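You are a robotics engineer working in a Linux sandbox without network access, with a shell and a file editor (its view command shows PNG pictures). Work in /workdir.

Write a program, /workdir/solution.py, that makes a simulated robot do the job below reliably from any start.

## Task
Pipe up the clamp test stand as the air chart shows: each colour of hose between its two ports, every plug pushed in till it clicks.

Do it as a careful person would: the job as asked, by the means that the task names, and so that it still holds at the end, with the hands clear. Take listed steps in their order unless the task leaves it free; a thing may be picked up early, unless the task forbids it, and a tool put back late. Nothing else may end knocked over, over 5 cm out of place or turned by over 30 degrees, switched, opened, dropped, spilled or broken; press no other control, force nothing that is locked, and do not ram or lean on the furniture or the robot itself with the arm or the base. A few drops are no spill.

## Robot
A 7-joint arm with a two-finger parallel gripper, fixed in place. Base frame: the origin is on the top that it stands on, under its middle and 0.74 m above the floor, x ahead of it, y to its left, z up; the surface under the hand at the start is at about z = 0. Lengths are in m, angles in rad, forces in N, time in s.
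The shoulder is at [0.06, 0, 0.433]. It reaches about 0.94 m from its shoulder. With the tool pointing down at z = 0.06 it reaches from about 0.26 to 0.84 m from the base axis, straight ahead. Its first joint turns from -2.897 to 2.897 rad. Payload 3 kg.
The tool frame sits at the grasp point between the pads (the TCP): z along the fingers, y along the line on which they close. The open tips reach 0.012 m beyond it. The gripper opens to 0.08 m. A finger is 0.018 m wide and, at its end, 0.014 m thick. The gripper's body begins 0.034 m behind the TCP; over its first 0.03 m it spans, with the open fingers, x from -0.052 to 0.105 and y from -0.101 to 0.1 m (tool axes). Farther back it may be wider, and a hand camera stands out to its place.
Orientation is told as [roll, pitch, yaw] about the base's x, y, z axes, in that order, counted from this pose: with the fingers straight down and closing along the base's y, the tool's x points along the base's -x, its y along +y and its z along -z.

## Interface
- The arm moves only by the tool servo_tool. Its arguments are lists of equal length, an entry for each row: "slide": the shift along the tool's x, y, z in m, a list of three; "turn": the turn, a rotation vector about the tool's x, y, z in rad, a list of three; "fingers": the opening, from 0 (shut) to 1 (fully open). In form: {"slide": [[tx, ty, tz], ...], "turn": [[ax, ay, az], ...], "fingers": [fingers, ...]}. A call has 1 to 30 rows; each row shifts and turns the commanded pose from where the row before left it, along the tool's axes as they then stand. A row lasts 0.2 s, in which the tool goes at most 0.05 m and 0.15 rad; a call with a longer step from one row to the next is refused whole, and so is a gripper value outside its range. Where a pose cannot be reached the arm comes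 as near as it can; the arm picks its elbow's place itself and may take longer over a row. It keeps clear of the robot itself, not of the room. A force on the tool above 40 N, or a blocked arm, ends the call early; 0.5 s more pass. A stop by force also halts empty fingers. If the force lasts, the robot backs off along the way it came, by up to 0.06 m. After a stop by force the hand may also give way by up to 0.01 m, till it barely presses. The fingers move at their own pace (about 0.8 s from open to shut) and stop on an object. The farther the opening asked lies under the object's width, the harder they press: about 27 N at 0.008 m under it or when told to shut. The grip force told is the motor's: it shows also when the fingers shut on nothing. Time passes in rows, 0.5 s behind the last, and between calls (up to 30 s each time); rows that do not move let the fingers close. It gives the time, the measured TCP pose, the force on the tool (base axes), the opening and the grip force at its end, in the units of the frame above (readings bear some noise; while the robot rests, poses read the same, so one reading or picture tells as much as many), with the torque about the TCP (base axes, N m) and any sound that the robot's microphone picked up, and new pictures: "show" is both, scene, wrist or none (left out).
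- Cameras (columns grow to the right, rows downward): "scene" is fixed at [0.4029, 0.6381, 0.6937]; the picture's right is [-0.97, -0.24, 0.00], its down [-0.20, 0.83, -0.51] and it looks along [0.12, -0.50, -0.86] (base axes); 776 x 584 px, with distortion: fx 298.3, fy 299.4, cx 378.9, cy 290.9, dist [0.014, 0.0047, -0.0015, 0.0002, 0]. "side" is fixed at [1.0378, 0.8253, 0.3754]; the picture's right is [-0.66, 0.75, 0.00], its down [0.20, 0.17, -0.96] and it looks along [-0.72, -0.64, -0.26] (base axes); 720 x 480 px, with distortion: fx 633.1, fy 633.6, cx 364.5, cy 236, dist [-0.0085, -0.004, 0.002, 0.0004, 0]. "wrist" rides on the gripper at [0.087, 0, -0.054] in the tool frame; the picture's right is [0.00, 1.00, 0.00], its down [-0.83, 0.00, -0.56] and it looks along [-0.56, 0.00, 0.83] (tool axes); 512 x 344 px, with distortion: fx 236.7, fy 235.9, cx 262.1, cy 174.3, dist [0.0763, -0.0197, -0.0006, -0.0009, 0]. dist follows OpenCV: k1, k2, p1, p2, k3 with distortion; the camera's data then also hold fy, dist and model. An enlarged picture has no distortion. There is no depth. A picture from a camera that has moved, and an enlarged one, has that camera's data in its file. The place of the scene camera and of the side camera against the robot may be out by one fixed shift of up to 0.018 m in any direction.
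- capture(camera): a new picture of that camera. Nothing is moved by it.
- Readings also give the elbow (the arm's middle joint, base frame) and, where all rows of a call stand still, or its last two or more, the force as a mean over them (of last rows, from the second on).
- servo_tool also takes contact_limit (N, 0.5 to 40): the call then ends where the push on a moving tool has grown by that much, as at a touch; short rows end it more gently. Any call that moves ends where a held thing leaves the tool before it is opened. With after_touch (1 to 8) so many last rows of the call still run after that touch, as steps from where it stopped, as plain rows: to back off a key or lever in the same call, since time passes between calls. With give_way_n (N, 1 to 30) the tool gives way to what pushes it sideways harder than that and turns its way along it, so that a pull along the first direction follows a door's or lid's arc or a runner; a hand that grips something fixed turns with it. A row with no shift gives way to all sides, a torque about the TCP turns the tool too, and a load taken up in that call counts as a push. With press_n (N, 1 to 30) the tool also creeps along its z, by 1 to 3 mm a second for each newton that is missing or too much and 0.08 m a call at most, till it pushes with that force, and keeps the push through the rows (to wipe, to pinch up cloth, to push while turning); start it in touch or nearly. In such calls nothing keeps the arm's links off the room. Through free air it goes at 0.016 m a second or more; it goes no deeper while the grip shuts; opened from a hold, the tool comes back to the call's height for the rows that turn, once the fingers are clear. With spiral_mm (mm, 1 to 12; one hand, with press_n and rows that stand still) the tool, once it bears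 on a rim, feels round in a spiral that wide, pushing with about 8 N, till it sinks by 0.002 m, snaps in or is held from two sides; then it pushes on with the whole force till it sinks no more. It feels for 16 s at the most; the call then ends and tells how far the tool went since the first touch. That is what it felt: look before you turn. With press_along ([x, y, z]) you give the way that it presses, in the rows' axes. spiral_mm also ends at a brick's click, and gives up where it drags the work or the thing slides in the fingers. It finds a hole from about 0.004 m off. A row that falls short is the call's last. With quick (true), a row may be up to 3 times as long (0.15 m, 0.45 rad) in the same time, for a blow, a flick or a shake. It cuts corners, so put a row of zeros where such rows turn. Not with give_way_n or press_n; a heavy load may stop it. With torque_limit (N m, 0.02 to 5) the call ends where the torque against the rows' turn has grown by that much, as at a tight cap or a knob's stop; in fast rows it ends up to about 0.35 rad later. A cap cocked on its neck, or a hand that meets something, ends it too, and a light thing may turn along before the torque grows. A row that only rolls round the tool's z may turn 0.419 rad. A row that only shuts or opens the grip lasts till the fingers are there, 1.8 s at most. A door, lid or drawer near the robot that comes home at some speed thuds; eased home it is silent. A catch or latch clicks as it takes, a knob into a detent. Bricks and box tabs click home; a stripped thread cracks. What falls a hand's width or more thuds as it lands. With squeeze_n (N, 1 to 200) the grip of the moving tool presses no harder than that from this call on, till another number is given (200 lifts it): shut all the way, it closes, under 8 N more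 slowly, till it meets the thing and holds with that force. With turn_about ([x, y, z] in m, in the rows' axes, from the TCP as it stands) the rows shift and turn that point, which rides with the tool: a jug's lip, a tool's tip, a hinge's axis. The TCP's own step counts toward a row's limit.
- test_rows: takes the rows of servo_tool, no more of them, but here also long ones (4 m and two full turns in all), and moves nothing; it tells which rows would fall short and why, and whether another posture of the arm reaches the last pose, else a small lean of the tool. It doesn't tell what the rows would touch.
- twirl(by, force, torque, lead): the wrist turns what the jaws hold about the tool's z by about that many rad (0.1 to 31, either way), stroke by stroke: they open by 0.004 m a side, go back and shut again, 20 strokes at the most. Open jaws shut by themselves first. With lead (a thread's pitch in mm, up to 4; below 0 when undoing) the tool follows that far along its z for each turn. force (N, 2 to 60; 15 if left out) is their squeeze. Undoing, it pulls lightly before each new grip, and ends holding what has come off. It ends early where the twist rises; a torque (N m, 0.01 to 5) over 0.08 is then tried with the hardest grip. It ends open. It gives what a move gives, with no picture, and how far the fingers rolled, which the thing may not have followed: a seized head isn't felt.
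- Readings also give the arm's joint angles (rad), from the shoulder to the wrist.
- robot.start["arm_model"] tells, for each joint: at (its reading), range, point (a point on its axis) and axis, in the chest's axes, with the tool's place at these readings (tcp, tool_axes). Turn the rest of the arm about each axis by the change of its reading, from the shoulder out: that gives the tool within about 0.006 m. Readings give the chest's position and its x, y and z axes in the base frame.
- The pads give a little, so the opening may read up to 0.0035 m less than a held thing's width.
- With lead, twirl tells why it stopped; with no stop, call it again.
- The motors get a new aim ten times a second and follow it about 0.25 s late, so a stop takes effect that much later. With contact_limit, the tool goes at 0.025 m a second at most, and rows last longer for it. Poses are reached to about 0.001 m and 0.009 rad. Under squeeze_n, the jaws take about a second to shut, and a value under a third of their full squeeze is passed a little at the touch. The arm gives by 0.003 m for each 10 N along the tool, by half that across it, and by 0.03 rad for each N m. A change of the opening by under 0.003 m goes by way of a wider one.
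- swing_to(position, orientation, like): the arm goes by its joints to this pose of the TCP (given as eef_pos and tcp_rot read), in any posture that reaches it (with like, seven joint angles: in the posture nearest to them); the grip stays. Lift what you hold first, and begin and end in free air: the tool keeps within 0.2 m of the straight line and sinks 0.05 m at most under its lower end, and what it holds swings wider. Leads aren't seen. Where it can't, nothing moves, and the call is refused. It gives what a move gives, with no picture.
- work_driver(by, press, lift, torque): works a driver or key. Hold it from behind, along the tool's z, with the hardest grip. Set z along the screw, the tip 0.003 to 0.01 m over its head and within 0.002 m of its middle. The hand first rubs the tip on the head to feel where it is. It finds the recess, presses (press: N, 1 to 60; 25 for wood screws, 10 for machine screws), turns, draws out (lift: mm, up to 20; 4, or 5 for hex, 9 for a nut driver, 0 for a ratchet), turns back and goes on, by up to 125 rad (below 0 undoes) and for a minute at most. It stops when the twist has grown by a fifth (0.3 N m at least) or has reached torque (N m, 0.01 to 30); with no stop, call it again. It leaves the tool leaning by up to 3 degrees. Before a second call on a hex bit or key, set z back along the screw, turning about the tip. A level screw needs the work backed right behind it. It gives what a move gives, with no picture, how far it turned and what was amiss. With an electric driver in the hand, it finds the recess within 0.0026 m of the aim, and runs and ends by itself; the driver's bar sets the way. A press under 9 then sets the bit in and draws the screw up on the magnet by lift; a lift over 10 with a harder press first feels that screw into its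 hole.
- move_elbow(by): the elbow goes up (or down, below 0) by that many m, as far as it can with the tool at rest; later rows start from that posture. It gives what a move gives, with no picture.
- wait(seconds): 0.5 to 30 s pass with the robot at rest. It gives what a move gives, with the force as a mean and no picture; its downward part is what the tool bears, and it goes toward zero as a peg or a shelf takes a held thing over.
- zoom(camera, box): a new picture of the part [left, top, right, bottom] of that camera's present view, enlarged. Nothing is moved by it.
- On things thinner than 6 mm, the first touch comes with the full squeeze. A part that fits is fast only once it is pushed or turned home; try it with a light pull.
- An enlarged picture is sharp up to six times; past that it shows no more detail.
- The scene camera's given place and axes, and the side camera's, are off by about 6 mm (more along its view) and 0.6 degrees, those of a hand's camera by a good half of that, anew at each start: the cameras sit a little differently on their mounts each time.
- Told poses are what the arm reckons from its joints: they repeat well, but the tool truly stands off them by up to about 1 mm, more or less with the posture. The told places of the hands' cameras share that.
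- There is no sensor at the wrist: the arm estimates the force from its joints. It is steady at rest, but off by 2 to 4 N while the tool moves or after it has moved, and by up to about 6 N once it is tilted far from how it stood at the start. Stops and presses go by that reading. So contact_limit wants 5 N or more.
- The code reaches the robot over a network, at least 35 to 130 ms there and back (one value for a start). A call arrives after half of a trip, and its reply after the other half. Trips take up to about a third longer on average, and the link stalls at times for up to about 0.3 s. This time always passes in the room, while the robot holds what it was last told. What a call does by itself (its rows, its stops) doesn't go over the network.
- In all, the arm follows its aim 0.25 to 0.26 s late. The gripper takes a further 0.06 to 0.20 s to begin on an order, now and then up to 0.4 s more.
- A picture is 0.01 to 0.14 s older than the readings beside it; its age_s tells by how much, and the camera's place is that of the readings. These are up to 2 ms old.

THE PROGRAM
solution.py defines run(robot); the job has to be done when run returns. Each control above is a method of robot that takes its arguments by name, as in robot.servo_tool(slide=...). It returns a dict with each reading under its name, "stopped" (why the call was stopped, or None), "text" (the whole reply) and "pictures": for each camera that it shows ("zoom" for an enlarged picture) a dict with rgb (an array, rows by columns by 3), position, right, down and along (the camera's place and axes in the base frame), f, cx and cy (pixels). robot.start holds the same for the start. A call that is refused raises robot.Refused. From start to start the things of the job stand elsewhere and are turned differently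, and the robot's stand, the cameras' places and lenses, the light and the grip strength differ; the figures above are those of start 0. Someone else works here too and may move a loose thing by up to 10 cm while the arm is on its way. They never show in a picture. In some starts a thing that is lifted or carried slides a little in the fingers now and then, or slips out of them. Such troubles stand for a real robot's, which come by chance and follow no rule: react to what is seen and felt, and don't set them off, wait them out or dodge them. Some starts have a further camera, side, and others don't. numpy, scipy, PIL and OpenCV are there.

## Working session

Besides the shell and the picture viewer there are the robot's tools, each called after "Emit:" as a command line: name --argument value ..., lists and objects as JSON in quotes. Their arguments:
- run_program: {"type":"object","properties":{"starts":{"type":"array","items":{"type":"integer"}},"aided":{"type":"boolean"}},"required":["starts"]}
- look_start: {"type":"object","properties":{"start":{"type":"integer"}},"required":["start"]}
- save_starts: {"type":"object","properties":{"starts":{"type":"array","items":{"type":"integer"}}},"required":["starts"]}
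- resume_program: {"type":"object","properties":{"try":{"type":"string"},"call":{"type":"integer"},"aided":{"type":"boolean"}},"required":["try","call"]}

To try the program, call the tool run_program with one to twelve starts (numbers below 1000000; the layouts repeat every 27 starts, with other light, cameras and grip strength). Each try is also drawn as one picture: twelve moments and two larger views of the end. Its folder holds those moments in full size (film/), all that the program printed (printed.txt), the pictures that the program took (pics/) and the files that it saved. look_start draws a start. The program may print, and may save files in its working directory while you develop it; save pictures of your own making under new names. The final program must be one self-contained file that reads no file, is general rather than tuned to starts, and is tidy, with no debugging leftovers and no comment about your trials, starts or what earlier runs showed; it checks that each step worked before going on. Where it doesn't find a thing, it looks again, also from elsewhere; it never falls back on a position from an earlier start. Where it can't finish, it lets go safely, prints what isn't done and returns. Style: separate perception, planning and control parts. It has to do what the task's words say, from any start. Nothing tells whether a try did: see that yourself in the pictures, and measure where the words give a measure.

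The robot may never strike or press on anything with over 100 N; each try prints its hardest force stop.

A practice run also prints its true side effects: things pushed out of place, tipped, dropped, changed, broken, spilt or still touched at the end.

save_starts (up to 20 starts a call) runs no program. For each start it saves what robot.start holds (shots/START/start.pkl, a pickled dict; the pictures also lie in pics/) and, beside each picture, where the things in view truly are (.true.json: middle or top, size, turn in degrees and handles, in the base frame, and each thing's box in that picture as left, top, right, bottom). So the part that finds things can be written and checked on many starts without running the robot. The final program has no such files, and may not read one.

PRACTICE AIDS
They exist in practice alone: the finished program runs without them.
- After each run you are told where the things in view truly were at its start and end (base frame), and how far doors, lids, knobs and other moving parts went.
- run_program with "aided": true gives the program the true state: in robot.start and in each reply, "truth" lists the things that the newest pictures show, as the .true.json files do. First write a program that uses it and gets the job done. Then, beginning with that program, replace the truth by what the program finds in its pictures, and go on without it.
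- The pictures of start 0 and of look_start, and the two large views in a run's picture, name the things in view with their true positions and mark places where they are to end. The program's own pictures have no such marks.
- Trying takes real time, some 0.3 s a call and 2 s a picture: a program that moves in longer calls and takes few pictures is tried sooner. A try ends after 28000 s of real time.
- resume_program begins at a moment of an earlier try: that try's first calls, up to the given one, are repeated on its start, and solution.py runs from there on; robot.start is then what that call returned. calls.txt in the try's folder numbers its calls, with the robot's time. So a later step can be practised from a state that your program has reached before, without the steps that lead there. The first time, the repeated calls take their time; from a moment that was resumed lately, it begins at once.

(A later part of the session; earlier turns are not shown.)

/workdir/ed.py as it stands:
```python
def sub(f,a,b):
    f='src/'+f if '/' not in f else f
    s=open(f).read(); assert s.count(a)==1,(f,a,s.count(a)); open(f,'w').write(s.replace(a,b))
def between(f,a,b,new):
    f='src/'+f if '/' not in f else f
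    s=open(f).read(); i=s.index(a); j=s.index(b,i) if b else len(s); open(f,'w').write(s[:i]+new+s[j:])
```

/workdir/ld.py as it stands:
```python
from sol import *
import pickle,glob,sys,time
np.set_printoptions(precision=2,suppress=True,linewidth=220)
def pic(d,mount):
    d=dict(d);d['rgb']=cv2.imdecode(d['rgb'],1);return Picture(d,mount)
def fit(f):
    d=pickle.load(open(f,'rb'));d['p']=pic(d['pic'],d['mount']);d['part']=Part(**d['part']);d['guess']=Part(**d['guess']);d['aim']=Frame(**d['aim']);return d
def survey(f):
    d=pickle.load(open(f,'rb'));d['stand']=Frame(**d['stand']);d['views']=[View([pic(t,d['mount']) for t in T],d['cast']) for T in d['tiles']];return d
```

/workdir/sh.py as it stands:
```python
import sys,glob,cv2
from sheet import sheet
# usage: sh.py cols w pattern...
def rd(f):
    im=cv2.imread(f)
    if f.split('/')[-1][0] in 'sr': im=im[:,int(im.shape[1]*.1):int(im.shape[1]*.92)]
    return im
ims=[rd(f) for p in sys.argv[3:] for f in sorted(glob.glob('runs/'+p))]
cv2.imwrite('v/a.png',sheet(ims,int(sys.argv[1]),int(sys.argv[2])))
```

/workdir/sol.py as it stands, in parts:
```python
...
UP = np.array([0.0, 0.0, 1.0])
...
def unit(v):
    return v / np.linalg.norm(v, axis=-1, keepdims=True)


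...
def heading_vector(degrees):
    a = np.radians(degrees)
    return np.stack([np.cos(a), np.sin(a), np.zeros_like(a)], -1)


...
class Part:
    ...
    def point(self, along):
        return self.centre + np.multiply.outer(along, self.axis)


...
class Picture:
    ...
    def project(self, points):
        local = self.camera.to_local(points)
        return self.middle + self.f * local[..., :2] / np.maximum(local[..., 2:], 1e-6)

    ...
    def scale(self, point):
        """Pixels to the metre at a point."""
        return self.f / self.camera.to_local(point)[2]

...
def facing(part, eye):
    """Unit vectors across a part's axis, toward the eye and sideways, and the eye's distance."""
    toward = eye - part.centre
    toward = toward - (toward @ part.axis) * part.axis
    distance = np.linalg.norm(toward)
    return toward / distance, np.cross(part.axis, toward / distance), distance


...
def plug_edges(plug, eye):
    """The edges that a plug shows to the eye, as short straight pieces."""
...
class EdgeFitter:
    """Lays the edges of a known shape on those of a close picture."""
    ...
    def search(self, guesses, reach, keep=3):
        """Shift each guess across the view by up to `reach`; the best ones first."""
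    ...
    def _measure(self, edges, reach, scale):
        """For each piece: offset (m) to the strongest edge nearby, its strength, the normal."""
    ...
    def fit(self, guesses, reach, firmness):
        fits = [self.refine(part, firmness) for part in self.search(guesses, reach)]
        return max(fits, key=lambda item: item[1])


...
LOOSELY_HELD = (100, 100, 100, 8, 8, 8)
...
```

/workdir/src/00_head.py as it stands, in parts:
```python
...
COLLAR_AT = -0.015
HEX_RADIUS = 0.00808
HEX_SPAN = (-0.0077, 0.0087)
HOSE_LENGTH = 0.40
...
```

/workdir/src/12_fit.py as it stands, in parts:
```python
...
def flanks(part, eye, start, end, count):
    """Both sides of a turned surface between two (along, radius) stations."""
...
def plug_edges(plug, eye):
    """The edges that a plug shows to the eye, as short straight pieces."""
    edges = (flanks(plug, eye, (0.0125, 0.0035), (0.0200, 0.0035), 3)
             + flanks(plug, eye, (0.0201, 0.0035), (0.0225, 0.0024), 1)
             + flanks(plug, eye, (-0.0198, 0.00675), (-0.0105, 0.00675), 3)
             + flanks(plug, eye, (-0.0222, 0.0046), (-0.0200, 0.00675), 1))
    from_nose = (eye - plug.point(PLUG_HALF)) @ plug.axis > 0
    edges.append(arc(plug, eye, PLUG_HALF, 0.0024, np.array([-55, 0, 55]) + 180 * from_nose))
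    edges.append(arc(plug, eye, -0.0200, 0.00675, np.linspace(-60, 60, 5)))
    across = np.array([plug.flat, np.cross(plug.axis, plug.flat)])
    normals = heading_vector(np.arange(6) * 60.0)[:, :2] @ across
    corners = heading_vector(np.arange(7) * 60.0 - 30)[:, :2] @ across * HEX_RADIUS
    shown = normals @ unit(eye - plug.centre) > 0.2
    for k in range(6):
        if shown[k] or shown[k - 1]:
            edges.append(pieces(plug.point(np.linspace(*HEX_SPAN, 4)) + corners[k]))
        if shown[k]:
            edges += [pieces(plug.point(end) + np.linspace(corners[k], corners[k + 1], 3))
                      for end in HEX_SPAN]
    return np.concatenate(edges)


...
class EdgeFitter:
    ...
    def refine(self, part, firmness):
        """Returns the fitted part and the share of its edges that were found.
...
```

View /workdir/v/a.png

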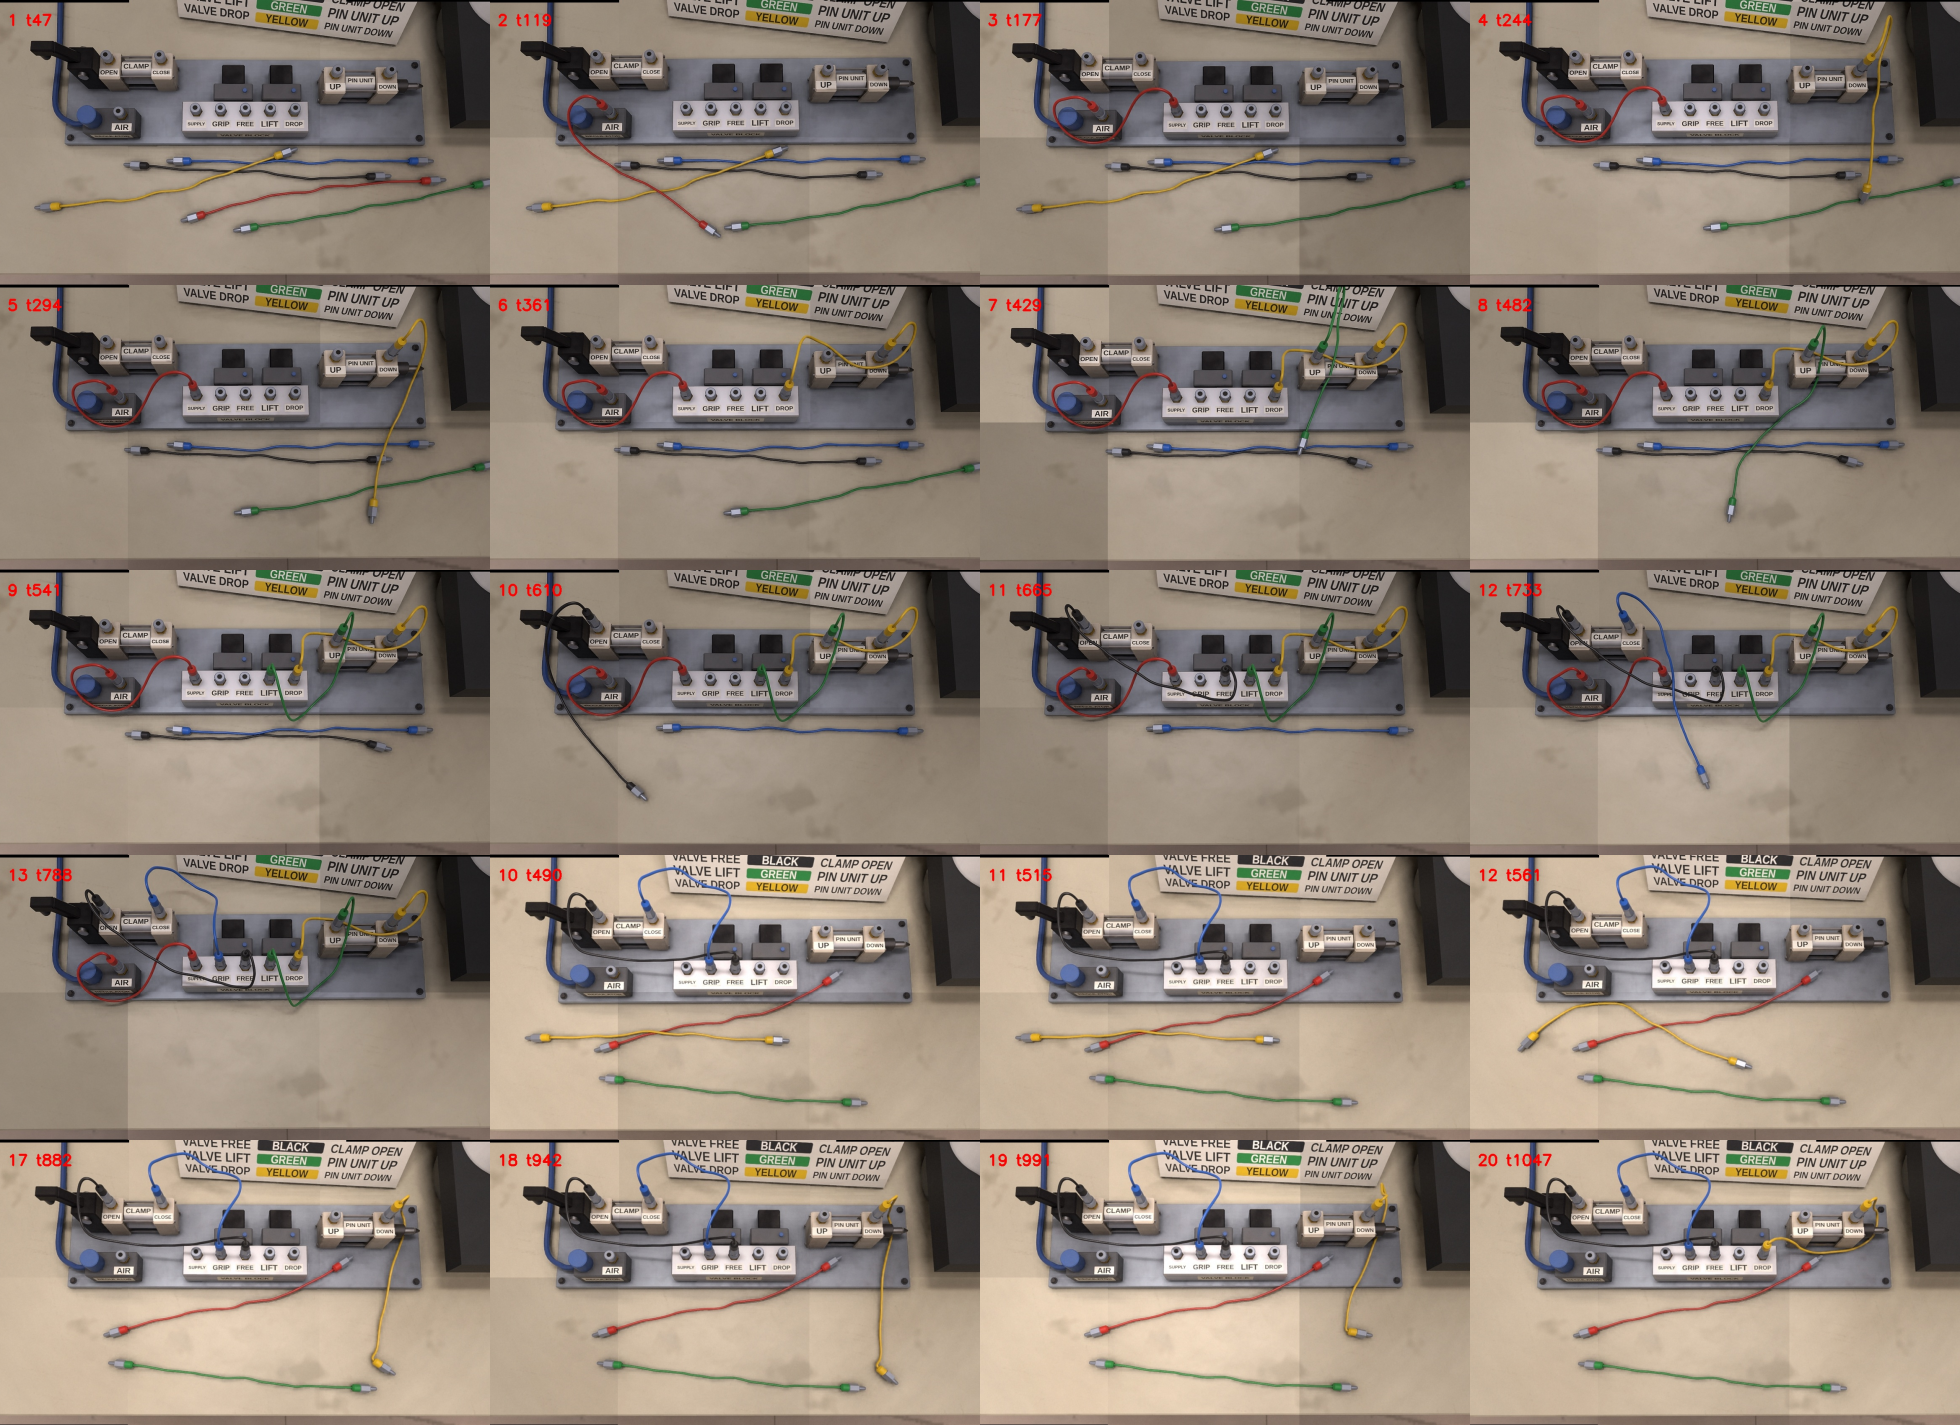

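```bash
cd /workdir && cat > t9.py <<'E'
from ld import *
import re
L=[];Hh=[];Pp=[]
for f in sorted(glob.glob('runs/009_*/log.txt')):
    last=None;prev='';tr=None;ly=[];po=[];hh=[]
    for l in open(f):
        m=re.search(r'fit (\d+) (\w+) q(\S+) Part\(\[(.*?)\] \[(.*?)\]\) moved \[(.*?)\] tool \[(.*?)\] ang (\S+)',l)
        if m:
            c,a,mv,t=(np.array(m[i].split(),float) for i in (4,5,6,7));ang=float(m[8])
            if m[2]=='port_edges': po.append(mv)
            elif t[2]>30:
                if c[2]<.0075 and abs(a[2])<.06: ly.append((c[2]*1000,np.degrees(a[2])))
            else: last=(t,ang)
        m=re.search(r'< sight .* h(\d+) ',l)
        if m: h=heading_vector(float(m[1]));Pp.append((-po[-1]@h,po[-1]@np.cross(UP,h),po[-1][2]))
        m=re.search(r'truth hang .* tool \[(.*?)\] \S+ (\S+)',l)
        if m:
            t=np.array(m[1].split(),float)
            if t[2]<30: d=last[0]-t;hh.append(((d[2]-d[0])*.707,(d[2]+d[0])*.707,d[1],last[1]-float(m[2])))
    print(f[5:16],'lying',np.mean(ly,0),np.std(ly,0),'held-true(depth,along,y,pitch)',np.mean(hh,0),np.std(hh,0),'port',np.mean(Pp,0),np.std(Pp,0));Pp=[]
E
python t9.py; cat > t10.py <<'E'
from ld import *
import sol
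G=['stem']*6+['cham']*2+['collar']*6+['cone']*2+['nose']*2+['cend']*4
R={}
for f in sorted(glob.glob('runs/009_*/f*.pkl'))[::2]:
    d=fit(f)
    if d['kind']!='plug_edges' or d['q']<.6:continue
    p=d['p'];g=d['part'];F=EdgeFitter(p,plug_edges);E=plug_edges(g,p.eye);o,s,n=F._measure(E,.0004,p.scale(g.centre))
    kind='lying' if not d['holding'] else 'held' if abs(g.axis[2])<.5 else 'sight'
    M=E.mean(1);al=(M-g.centre)@g.axis;foot=g.point(al);tw,side,_=facing(g,p.eye)
    for k in range(len(E)):
        long=abs(unit(E[k,1]-E[k,0])@g.axis)>.5
        v=p.project(M[k])-p.project(foot[k]) if long else p.project(M[k]+g.axis*.001)-p.project(M[k])
        name=G[k] if k<22 else ('hexout' if abs((M[k]-foot[k])@side)>.0065 else 'hexin') if long else 'hexfront' if al[k]>0 else 'hexback'
        if s[k]>.5:R.setdefault(name,{}).setdefault(kind,[]).append(o[k]*np.sign(v@n[k])*1000)
for n,r in R.items():print('%-9s'%n,*['%s %s'%(k,np.percentile(r[k],(25,50,75))) for k in sorted(r)])
E
python t10.py
```

```text
009_start0/ lying [6.15 1.42] [0.33 0.64] held-true(depth,along,y,pitch) [ 0.48 -0.58  0.25 -1.02] [1.23 0.53 0.37 1.98] port [-0.06 -0.04 -0.12] [0.22 0.32 0.17]
009_start1/ lying [6.07 1.74] [0.24 0.33] held-true(depth,along,y,pitch) [ 1.26 -0.71  0.58  1.06] [0.27 0.41 0.33 1.2 ] port [ 0.13 -0.01  0.45] [0.21 0.14 1.06]
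009_start26 lying [6.32 1.31] [0.46 0.88] held-true(depth,along,y,pitch) [ 1.18 -1.01 -1.15  1.65] [0.59 0.71 0.68 0.23] port [ 0.08 -0.91  0.74] [0.26 0.76 0.34]
009_start3/ lying [6.06 0.87] [0.41 1.78] held-true(depth,along,y,pitch) [ 1.51 -0.3   0.34  0.44] [0.55 0.6  0.45 1.4 ] port [-0.06 -0.16 -0.2 ] [0.24 0.13 0.15]
009_start4/ lying [5.93 1.39] [0.53 0.55] held-true(depth,along,y,pitch) [ 1.07 -0.28  0.2   0.06] [0.48 0.51 0.29 1.13] port [-0.08  0.13 -0.24] [0.22 0.18 0.56]
009_start5/ lying [6.17 1.85] [0.43 0.67] held-true(depth,along,y,pitch) [ 0.97 -0.8  -0.05  1.1 ] [0.58 0.46 0.42 0.37] port [ 0.15 -0.42  0.1 ] [0.27 0.43 0.5 ]
stem      held [-0.02 -0.01  0.  ] lying [-0.02  0.02  0.08] sight [-0.04 -0.    0.05]
cham      held [0.03 0.04 0.06] lying [-0.04  0.02  0.11] sight [0.01 0.1  0.2 ]
collar    held [-0.06 -0.01  0.03] lying [-0.09 -0.04  0.01] sight [-0.05 -0.01  0.03]
cone      held [0.09 0.13 0.19] lying [0.01 0.05 0.1 ] sight [0.02 0.1  0.23]
nose      held [0.   0.02 0.05] lying [0.01 0.02 0.06] sight [-0.    0.03  0.12]
cend      held [-0.02  0.02  0.07] lying [-0.02  0.04  0.11] sight [-0.04  0.01  0.05]
hexin     held [0.02 0.04 0.08] lying [0.01 0.03 0.07] sight [0.   0.05 0.1 ]
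hexback   held [-0.01  0.03  0.06] lying [-0.04  0.02  0.06] sight [-0.02  0.01  0.06]
hexfront  held [-0.17 -0.1  -0.04] lying [-0.17 -0.1  -0.05] sight [-0.16 -0.06 -0.  ]
hexout    held [-0.1  -0.02  0.03] lying [-0.02  0.    0.05] sight [-0.11 -0.01  0.06]
```

```bash
cd /workdir && python - <<'E'
from ed import *
between('12_fit.py','    edges = (flanks(plug','    from_nose','''    edges = (flanks(plug, eye, (0.0125, 0.00347), (0.0200, 0.00347), 3)
             + flanks(plug, eye, (0.0201, 0.0035), (0.0225, 0.00247), 1)
             + flanks(plug, eye, (-0.0194, 0.00668), (-0.0105, 0.00668), 3)
             + flanks(plug, eye, (-0.0220, 0.0047), (-0.0197, 0.0067), 1))
''')
sub('12_fit.py','-0.0200, 0.00675, np','-0.01962, 0.0067, np')
sub('00_head.py','HEX_RADIUS = 0.00808\nHEX_SPAN = (-0.0077, 0.0087)','HEX_RADIUS = 0.00804\nHEX_SPAN = (-0.00745, 0.0087)')
E
./build.sh; cat > t11.py <<'E'
from ld import *
R={}
for f in sorted(glob.glob('runs/009_*/f*.pkl'))[::2]:
    d=fit(f)
    if d['kind']!='plug_edges' or d['q']<.6:continue
    g=d['part'];kind='lying' if not d['holding'] else 'held' if abs(g.axis[2])<.5 else 'sight'
    if kind=='lying' and (g.centre[2]>.0075 or abs(g.axis[2])>.06):continue
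    r,q=EdgeFitter(d['p'],plug_edges).refine(g,LOOSELY_HELD)
    R.setdefault(kind,[]).append((q-d['q'],1000*(r.centre-g.centre)@d['p'].camera.axes[:,2],r.centre[2]*1000,np.degrees(r.axis[2])))
for k,r in R.items():print(k,np.median(r,0),np.std(r,0))
E
python t11.py; awk '/next_grasp.*blue/{n++} n==1' runs/009_start5/log.txt | sed -n '/fit.*port/,/set_down/p' | sed 's/STOP.*/STOP/; s/Part(.*) moved/moved/' | grep -v "< sight\|< enter" | cut -c1-140 | head -26; for s in 1 4; do grep -h -B1 -A2 heard runs/009_start$s/log.txt | cut -c1-110 | sed -n "$([ $s = 1 ] && echo 26,29 || echo 6,9)p"; done; python sh.py 4 490 '009_start3/s0[2-7].jpg' '009_start26/s0[2-5].jpg' '009_start3/s20.jpg' '009_start5/s08.jpg'
```

```text
lying [ 0.05 -1.19  7.13  1.55] [0.03 0.31 0.5  0.77]
held [ 0.07 -0.86 77.19  1.53] [0.04 0.24 0.8  2.99]
sight [  0.06  -1.04 102.69 -57.28] [0.04 0.51 5.93 0.09]
 399.1 c369 fit 36 port_edges q0.41 moved [ 0.2979 -0.0038 -0.2289] tool [23.4  0.5 36.3] ang -134.7 0.0
 400.8 c370     servo [0.6221, 0.1027, 0.1055] h92 l-43 F [1.3, -0.9, 1.3] w 0.0145  
 402.4 c371     servo [0.6226, 0.1025, 0.1015] h92 l-43 F [0.7, 0.6, 0.9] w 0.0145  STOP
 403.6 c372     servo [0.6216, 0.1017, 0.1128] h92 l-43 F [1.1, 0.8, -2.3] w 0.0145  
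 404.4 c373     servo [0.6216, 0.1017, 0.1125] h92 l-43 F [1.4, 1.3, -2.0] w 0.0145  
 404.4 c374 fit 37 plug_edges q0.73 moved [-0.8825 -0.1201 -0.1294] tool [-2.3 -0.6 14.5] ang 43.0 -0.7
 404.4 c374 fit 38 plug_edges q0.75 moved [-0.8754 -0.2597 -0.1182] tool [-2.4 -0.6 14.6] ang 43.6 -0.7
 404.4 c374 fit 39 port_edges q0.37 moved [ 2.1883 -0.0216  0.0592] tool [20.2  2.1 38.7] ang -137.1 0.0
 406.1 c375     servo [0.6245, 0.1037, 0.1049] h92 l-43 F [1.3, 2.0, 0.0] w 0.0145  
 407.9 c376     servo [0.6248, 0.1045, 0.1018] h92 l-43 F [-0.5, 1.0, 0.8] w 0.0145  STOP
 409.1 c377     servo [0.6251, 0.1031, 0.1132] h92 l-43 F [0.2, 0.0, -1.8] w 0.0145  
 409.9 c378     servo [0.625, 0.1031, 0.113] h92 l-43 F [0.5, 0.3, -1.6] w 0.0145  
 409.9 c379 fit 40 plug_edges q0.71 moved [ 0.5282 -0.1612  0.0722] tool [-2.5 -0.1 14.6] ang 43.1 -1.1
 409.9 c379 fit 41 plug_edges q0.76 moved [ 0.5621 -0.8022  0.2178] tool [-3.1 -0.1 14.9] ang 42.7 -1.1
 409.9 c379 fit 42 port_edges q0.51 moved [ 0.3751 -0.3372 -0.2918] tool [19.4 -2.5 40.6] ang -137.0 -0.0
 411.6 c380     servo [0.6229, 0.0994, 0.1048] h92 l-43 F [2.6, 2.3, 1.2] w 0.0145  
 413.4 c381     servo [0.6234, 0.0994, 0.0976] h92 l-43 F [0.3, 1.6, 4.5] w 0.0145  
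 415.2 c382     servo [0.6231, 0.1, 0.0919] h92 l-43 F [-0.9, 0.7, 14.2] w 0.0145  
 416.2 c383     servo [0.6235, 0.1004, 0.0912] h92 l-44 F [-2.7, 0.1, 18.8] w 0.0145  
 417.2 c384     servo [0.6234, 0.1004, 0.09] h92 l-44 F [-3.8, 2.1, 20.8] w 0.0145  
 418.3 c385     servo [0.6232, 0.1008, 0.0877] h92 l-43 F [-3.6, 3.7, 19.0] w 0.013  
 419.7 c386     servo [0.6232, 0.1007, 0.0884] h92 l-43 F [3.5, 3.9, -2.3] w 0.013  
 421.7 c387     servo [0.6227, 0.0995, 0.1126] h92 l-43 F [1.9, 1.4, -0.6] w 0.013  
 422.5 c388     servo [0.6227, 0.0995, 0.1124] h92 l-43 F [2.3, 1.1, -0.4] w 0.013  
 422.5 c389 fit 43 plug_edges q0.43 moved [-0.2731 -0.1018  0.2835] tool [-2.8 -0.4 14.4] ang 43.1 -0.2
 422.5 c389 fit 44 plug_edges q0.57 moved [-0.3134 -0.6331  2.7097] tool [-4.8 -0.5 13. ] ang 47.0 -0.3
 549.7 c469     servo [0.4718, 0.1863, 0.0769] h92 l-47 F [-2.1, -3.5, 7.7] w 0.0132  
 550.7 c470     servo [0.4717, 0.1863, 0.075] h92 l-47 F [0.0, -2.3, 10.6] w 0.0132   heard: snap
 552.2 c471     servo [0.4714, 0.1859, 0.0769] h92 l-46 F [1.7, -0.1, -11.3] w 0.0132  
 552.2 c471 > let_go
 151.5 c151     servo [0.5571, 0.1826, 0.0798] h144 l-47 F [2.1, -0.9, 14.6] w 0.0148  
 152.5 c152     servo [0.5573, 0.1823, 0.0764] h144 l-47 F [2.4, -1.2, 11.5] w 0.0148   heard: snap
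 153.7 c153     servo [0.5573, 0.1822, 0.0764] h144 l-46 F [4.3, 0.0, 1.4] w 0.0148  
 153.7 c153 > let_go
```

View /workdir/v/a.png

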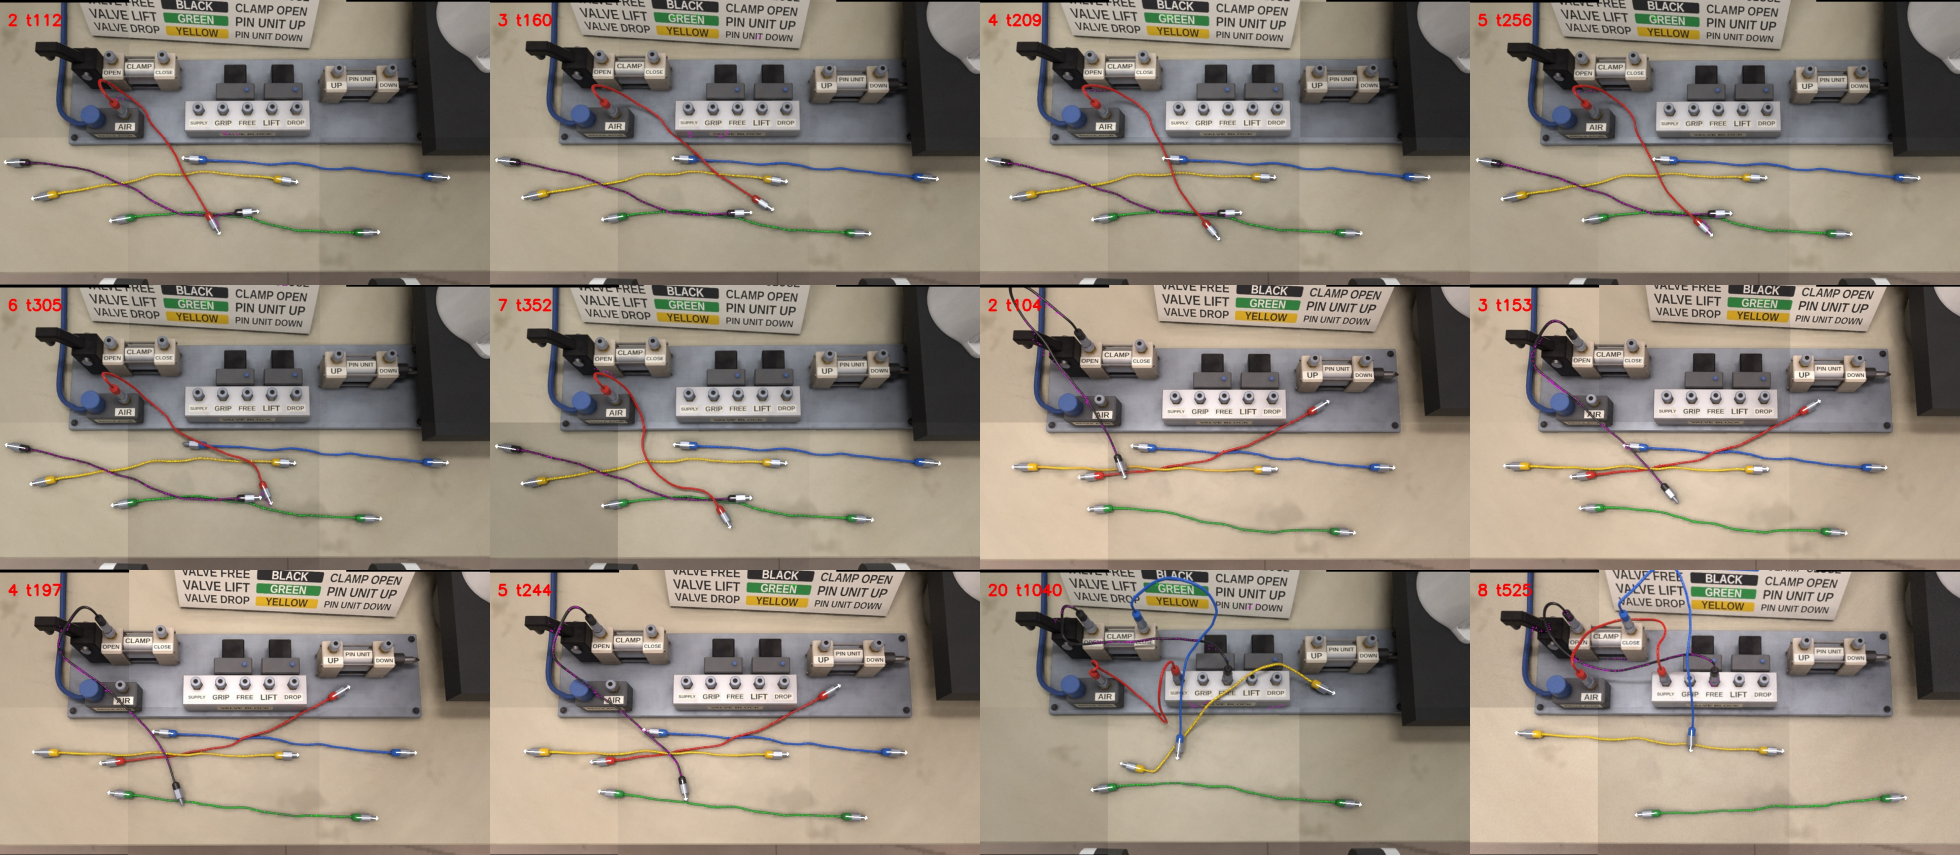

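```bash
cd /workdir && wc -l src/* && cat src/00_head.py src/20_reach.py
```

```text
  164 src/00_head.py
  134 src/10_pictures.py
  170 src/12_fit.py
  259 src/14_scene.py
  152 src/20_reach.py
  304 src/22_plan.py
  121 src/30_arm.py
  279 src/32_job.py
 1583 total
"""Pipe up the clamp test stand as its air chart shows.

The plugs lie flat and the ports face up.  So a plug is taken with the hand
leaning 45 degrees over its hose and put in with the hand leaning 45 degrees
the other way; in both poses the hand camera sees the plug from the side.

Parts: known shapes, perception, planning, control.  Units are m, N and, for
the hand's heading and lean, degrees.
"""
import itertools
from contextlib import suppress
from dataclasses import dataclass, replace
from functools import lru_cache

import cv2
import numpy as np
from scipy import ndimage
from scipy.optimize import least_squares, linear_sum_assignment
from scipy.sparse.csgraph import connected_components, dijkstra, minimum_spanning_tree
from scipy.spatial import cKDTree
from scipy.spatial.transform import Rotation

# =============================================================================
# Known shapes.  The stand's frame lies on the bench under the middle valve
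# port, x along the row of valve ports and y toward the bench's front edge.
# =============================================================================

UP = np.array([0.0, 0.0, 1.0])
COLOURS = ("red", "blue", "black", "green", "yellow")

PORTS = {
    "valve SUPPLY": (0.084, 0.0, 0.0585),
    "valve GRIP": (0.042, 0.0, 0.0585),
    "valve FREE": (0.0, 0.0, 0.0585),
    "valve LIFT": (-0.042, 0.0, 0.0585),
    "valve DROP": (-0.084, 0.0, 0.0585),
    "regulator AIR": (0.212, 0.006, 0.0585),
    "clamp CLOSE": (0.143, -0.086, 0.0705),
    "clamp OPEN": (0.232, -0.086, 0.0705),
    "pin unit UP": (-0.153, -0.061, 0.0705),
    "pin unit DOWN": (-0.242, -0.061, 0.0705),
}
PORT_TOPS = np.array(list(PORTS.values()))
PORT_RADIUS = 0.009
# A plug in the first of these ports leaves the hand little room at the second.
CROWDS = {"clamp CLOSE": "clamp OPEN", "pin unit UP": "pin unit DOWN"}

# Boxes are (x from, x to, y from, y to, z from, z to).
PLATE = (-0.328, 0.328, -0.116, 0.047, 0.0, 0.010)
FITTINGS = (
    (-0.108, 0.108, -0.018, 0.034, 0.0, 0.042),     # valve block
    (-0.096, 0.054, -0.086, -0.018, 0.0, 0.050),    # solenoids
    (0.192, 0.276, -0.006, 0.038, 0.0, 0.042),      # regulator
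    (0.244, 0.276, 0.0, 0.032, 0.0, 0.066),         # its knob
    (0.126, 0.249, -0.099, -0.053, 0.0, 0.054),     # clamp cylinder
    (0.249, 0.290, -0.096, -0.056, 0.0, 0.078),     # clamp head
    (0.270, 0.330, -0.085, -0.067, 0.07, 0.110),    # clamp lever
    (-0.259, -0.136, -0.073, -0.029, 0.0, 0.054),   # pin unit
    (-0.320, -0.259, -0.063, -0.037, 0.0, 0.045),   # its pin
    (0.276, 0.345, -0.005, 0.024, 0.0, 0.032),      # supply line
    (0.328, 0.360, -0.400, 0.005, 0.0, 0.024),
)
UNDER_LEVER = (0.28, 0.40, -0.20, -0.09, 0.0, 0.11)      # a hose seen here may have slipped under it
ROUND_LEVER = ((0.40, 0.03, 0.18), (0.38, -0.05, 0.28), (0.24, -0.02, 0.34))
BENCH_FRONT = 0.28                  # the bench's edge, in the stand's frame
CHART_FRONT = -0.12                 # the chart's foot stays behind the plate

# The robot's own mounting, in the base frame.
ROBOT_MOUNT = (
    (-0.24, 0.150, -0.18, 0.218, 0.0, 0.101),       # platform
    (-0.14, 0.135, -0.10, 0.150, 0.0, 0.30),        # foot
    (-0.23, -0.13, 0.09, 0.190, 0.1, 1.0),          # camera pole
)

# A plug, measured from its middle toward its nose.
PLUG_HALF = 0.0225
PLUG_REST = 0.007                   # height of its axis when it lies flat
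SHOULDER = 0.0095                   # the face that seats on the port
COLLAR_AT = -0.015
HEX_RADIUS = 0.00804
HEX_SPAN = (-0.00745, 0.0087)
HOSE_LENGTH = 0.40
HOSE_RADIUS = 0.002

# The hand, in the tool's frame.  Its blocks run between two rectangles (x from, to, y from, to, z).
HAND_CAMERA = np.array([0.087, 0.0, -0.054])
FULL_OPENING = 0.08
HAND_BLOCKS = (
    ((-0.018, 0.018, -0.101, 0.101, -0.034), (-0.028, 0.028, -0.101, 0.101, -0.107)),   # body
    ((-0.052, -0.030, -0.016, 0.016, -0.045), (-0.052, -0.030, -0.016, 0.016, -0.081)),  # cable box
    ((0.094, 0.096, -0.012, 0.012, -0.049), (0.074, 0.108, -0.012, 0.012, -0.066)),     # camera
    ((0.074, 0.108, -0.012, 0.012, -0.066), (0.020, 0.070, -0.012, 0.012, -0.100)),     # its stalk
    ((-0.044, 0.044, -0.044, 0.044, -0.107), (-0.044, 0.044, -0.044, 0.044, -0.160)),   # wrist
)


def unit(v):
    return v / np.linalg.norm(v, axis=-1, keepdims=True)


def rotation(vector):
    return Rotation.from_rotvec(vector).as_matrix()


def heading_vector(degrees):
    a = np.radians(degrees)
    return np.stack([np.cos(a), np.sin(a), np.zeros_like(a)], -1)


def heading_of(v):
    return np.degrees(np.arctan2(v[..., 1], v[..., 0]))


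def box_distance(points, boxes):
    """Distance of points from the nearest of some boxes."""
    x, y, z = np.moveaxis(np.asarray(points), -1, 0).copy()
    return np.sqrt(np.min([(x - x.clip(x0, x1)) ** 2 + (y - y.clip(y0, y1)) ** 2 + (z - z.clip(z0, z1)) ** 2
                           for x0, x1, y0, y1, z0, z1 in boxes], axis=0))


@dataclass
class Frame:
    """A place and three axes (the columns of `axes`)."""
    origin: np.ndarray
    axes: np.ndarray

    def to_base(self, points):
        return np.asarray(points) @ self.axes.T + self.origin

    def to_local(self, points):
        return (np.asarray(points) - self.origin) @ self.axes

    def shifted(self, by):
        return Frame(self.origin + by, self.axes)


@dataclass
class Part:
    """A plug or a port: its middle, its axis and a mark of its roll."""
    centre: np.ndarray
    axis: np.ndarray
    flat: np.ndarray

    def moved(self, step):
        turn = rotation(step[3:])
        return Part(self.centre + step[:3], turn @ self.axis, turn @ self.flat)

    def within(self, frame):
        return Part(frame.to_local(self.centre), self.axis @ frame.axes, self.flat @ frame.axes)

    def carried_by(self, frame):
        return Part(frame.to_base(self.centre), frame.axes @ self.axis, frame.axes @ self.flat)

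    def point(self, along):
        return self.centre + np.multiply.outer(along, self.axis)


def post_distance(points, tops):
    """Distance of points from the nearest of some posts as thick as a port."""
    offset = np.asarray(points)[..., None, :] - tops
    sideways = np.hypot(offset[..., 0], offset[..., 1]) - PORT_RADIUS
    return np.hypot(np.maximum(sideways, 0), np.maximum(offset[..., 2], 0)).min(-1)


# =============================================================================
# Planning
# =============================================================================

TOOL_DOWN = np.diag([-1.0, 1.0, -1.0])


def tool_axes(heading, lean):
    turn = Rotation.from_euler("yz", np.stack([lean, heading - 180], -1), degrees=True)
    return turn.as_matrix() @ TOOL_DOWN


@dataclass
class Pose:
    """A pose of the hand with level jaws.

    The camera is on the side of `heading`, which is not wrapped and so also
    tells how far the wrist is wound.  With `lean` above 0 the fingers point
    toward the heading.
    """
    tip: np.ndarray
    heading: float
    lean: float

    @property
    def frame(self):
        return Frame(self.tip, tool_axes(self.heading, self.lean))

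    def shifted(self, by):
        return replace(self, tip=self.tip + by)

    def at_height(self, z):
        return self.shifted(UP * (z - self.tip[2]))

    def toward(self, other, share):
        return Pose(self.tip + share * (other.tip - self.tip),
                    self.heading + share * (other.heading - self.heading),
                    self.lean + share * (other.lean - self.lean))


def pose_with_eye(eye, heading, lean):
    pose = Pose(np.asarray(eye, float), heading, lean)
    return pose.shifted(-pose.frame.axes @ HAND_CAMERA)


def nearest_turn(angle, near):
    return near + (angle - near + 180) % 360 - 180


class Kinematics:
    """The arm's joint chain, worked out for many poses at once."""

    def __init__(self, start):
        model, chest = start["arm_model"], np.array(start["chest position"])
        self.rest = np.array(model["at"])
        self.low, self.high = np.array(model["range"]).T
        self.points = np.array(model["point"]) + chest
        self.axes = unit(np.array(model["axis"]))
        self.tool = Frame(np.array(model["tcp"]) + chest, np.array(model["tool_axes"]).T)

    def forward(self, angles):
        """Tool places, tool axes, joint places and joint axes for rows of joint angles."""
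        turn, shift = np.tile(np.eye(3), (len(angles), 1, 1)), np.zeros((len(angles), 3))
        points, axes = [], []
        for point, axis, change in zip(self.points, self.axes, (angles - self.rest).T):
            points.append(turn @ point + shift)
            axes.append(turn @ axis)
            turn = turn @ rotation(np.outer(change, axis))
            shift = points[-1] - turn @ point
        return (turn @ self.tool.origin + shift, turn @ self.tool.axes,
                np.stack(points, 1), np.stack(axes, 1))

    def settle(self, angles, poses, rounds):
        """Bring rows of joint angles to the poses while easing them away from their limits.

        Also gives each row's least margin to a limit, below 0 if the pose is missed.
        """
        tips = np.array([pose.tip for pose in poses])
        wanted = tool_axes(*np.array([(pose.heading, pose.lean) for pose in poses], float).T)
        for left in range(rounds, 0, -1):
            places, axes, pivots, hinges = self.forward(angles)
            error = np.hstack([tips - places, 0.15 * np.cross(axes, wanted, axis=1).sum(2)])
            effect = np.concatenate([np.cross(hinges, places[:, None] - pivots), 0.3 * hinges], 2)
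            ease = np.exp((self.low - angles) / 0.3) - np.exp((angles - self.high) / 0.3)
            ease[:, 2] -= 0.15 * angles[:, 2]
            ease *= 0.4 * (left > 5 or rounds < 5)
            rest = error - np.einsum("nji,nj->ni", effect, ease)
            push = np.linalg.solve(effect.swapaxes(1, 2) @ effect + 1e-4 * np.eye(6), rest[..., None])
            step = (effect @ push)[..., 0] + ease
            step /= np.maximum(1, np.abs(step).max(1, keepdims=True) / 0.3)
            angles = np.clip(angles + step, self.low, self.high)
        margin = np.minimum(angles - self.low, self.high - angles).min(1)
        return angles, np.where(np.linalg.norm(error, axis=1) < 3e-4, margin, -1.0)

    def solve(self, poses, above=0.0):
        """Postures from which the hand can go down by `above` to the poses, and their margins.

        Each is the better of two: got by turning the hand first, or by leaning it first.
        """
        upright = [replace(pose, heading=np.clip(pose.heading, *span), lean=0.0)
                   for span in ((0, 500), (180, 280)) for pose in poses]
        targets = poses + poses
        leaning = [replace(first, lean=pose.lean) for first, pose in zip(upright, targets)]
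        tips = np.array([pose.tip for pose in targets])
        swing = heading_of(tips - self.points[0]) - heading_of(self.tool.origin - self.points[0])
        wind = np.array([pose.heading for pose in upright]) - 180 - heading_of(-self.tool.axes[:, 0])
        angles = np.tile(self.rest, (len(targets), 1))
        angles[:, [0, 6]] += np.radians([swing, swing - wind]).T
        for starts, ends in ((upright, leaning), (leaning, targets)):
            for share in np.linspace(0.125, 1, 8):
                angles, _ = self.settle(angles, [a.toward(b, share) for a, b in zip(starts, ends)], 2)
        angles, margins = self.settle(angles, targets, 50)
        best = margins.reshape(2, -1).argmax(0) * len(poses) + np.arange(len(poses))
        angles, higher = self.settle(angles[best], [pose.shifted(UP * above) for pose in poses], 12)
        return angles, np.minimum(margins[best], higher)

    def nearest(self, angles, tip, pointing):
        """A posture like this one with the tool at a place, pointing as asked where the joints allow."""
        def misfit(trial):
            places, axes = self.forward(trial[None])[:2]
            return np.concatenate([(places[0] - tip) / 0.015, (axes[0, :, 2] - pointing) / 0.3, trial - angles])

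        bounds = self.low + 0.15, self.high - 0.15
        return least_squares(misfit, np.clip(angles, *bounds), bounds=bounds, ftol=1e-3).x

    def route(self, first, last, poses):
        """The postures to pass between two others, to go by way of the poses and near the lines between."""
        marks = np.array([(pose.heading, pose.lean, *(100 * pose.tip)) for pose in poses])
        progress = np.cumsum(np.abs(np.diff(marks, axis=0)).sum(1) + 1e-9)
        postures = [self.nearest(first + share * (last - first), pose.tip, pose.frame.axes[:, 2])
                    for pose, share in zip(poses[1:-1], progress / progress[-1])]
        return [posture for a, b in zip([first] + postures, postures + [last])
                for posture in self._split(a, b, 2)][:-1]

    def _split(self, first, last, depth):
        between = np.linspace(first, last, 5)
        places, axes = self.forward(between)[:2]
        line = np.linspace(places[0], places[-1], 41)
        off_line = np.linalg.norm(places[:, None] - line, axis=2).min(1)
        if depth == 0 or np.all(off_line < np.clip(0.25 * (places[:, 2] - 0.11), 0.01, 0.07)):
            return [last]
        middle = self.nearest(between[2], line[20], unit(axes[0, :, 2] + axes[-1, :, 2]))
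        return self._split(first, middle, depth - 1) + self._split(middle, last, depth - 1)

    def pose_of(self, frame, angles):
        """The pose with level jaws that is nearest to a frame of the tool."""
        wound = 180 + np.degrees(angles @ (1, 0, 0.8, 0, -0.9, 0, -1))
        heading = nearest_turn(heading_of(frame.axes[:, 1]) + 90, wound)
        lean = np.arctan2(frame.axes[:, 2] @ heading_vector(heading), -frame.axes[2, 2])
        return Pose(frame.origin, heading, np.degrees(lean))
```

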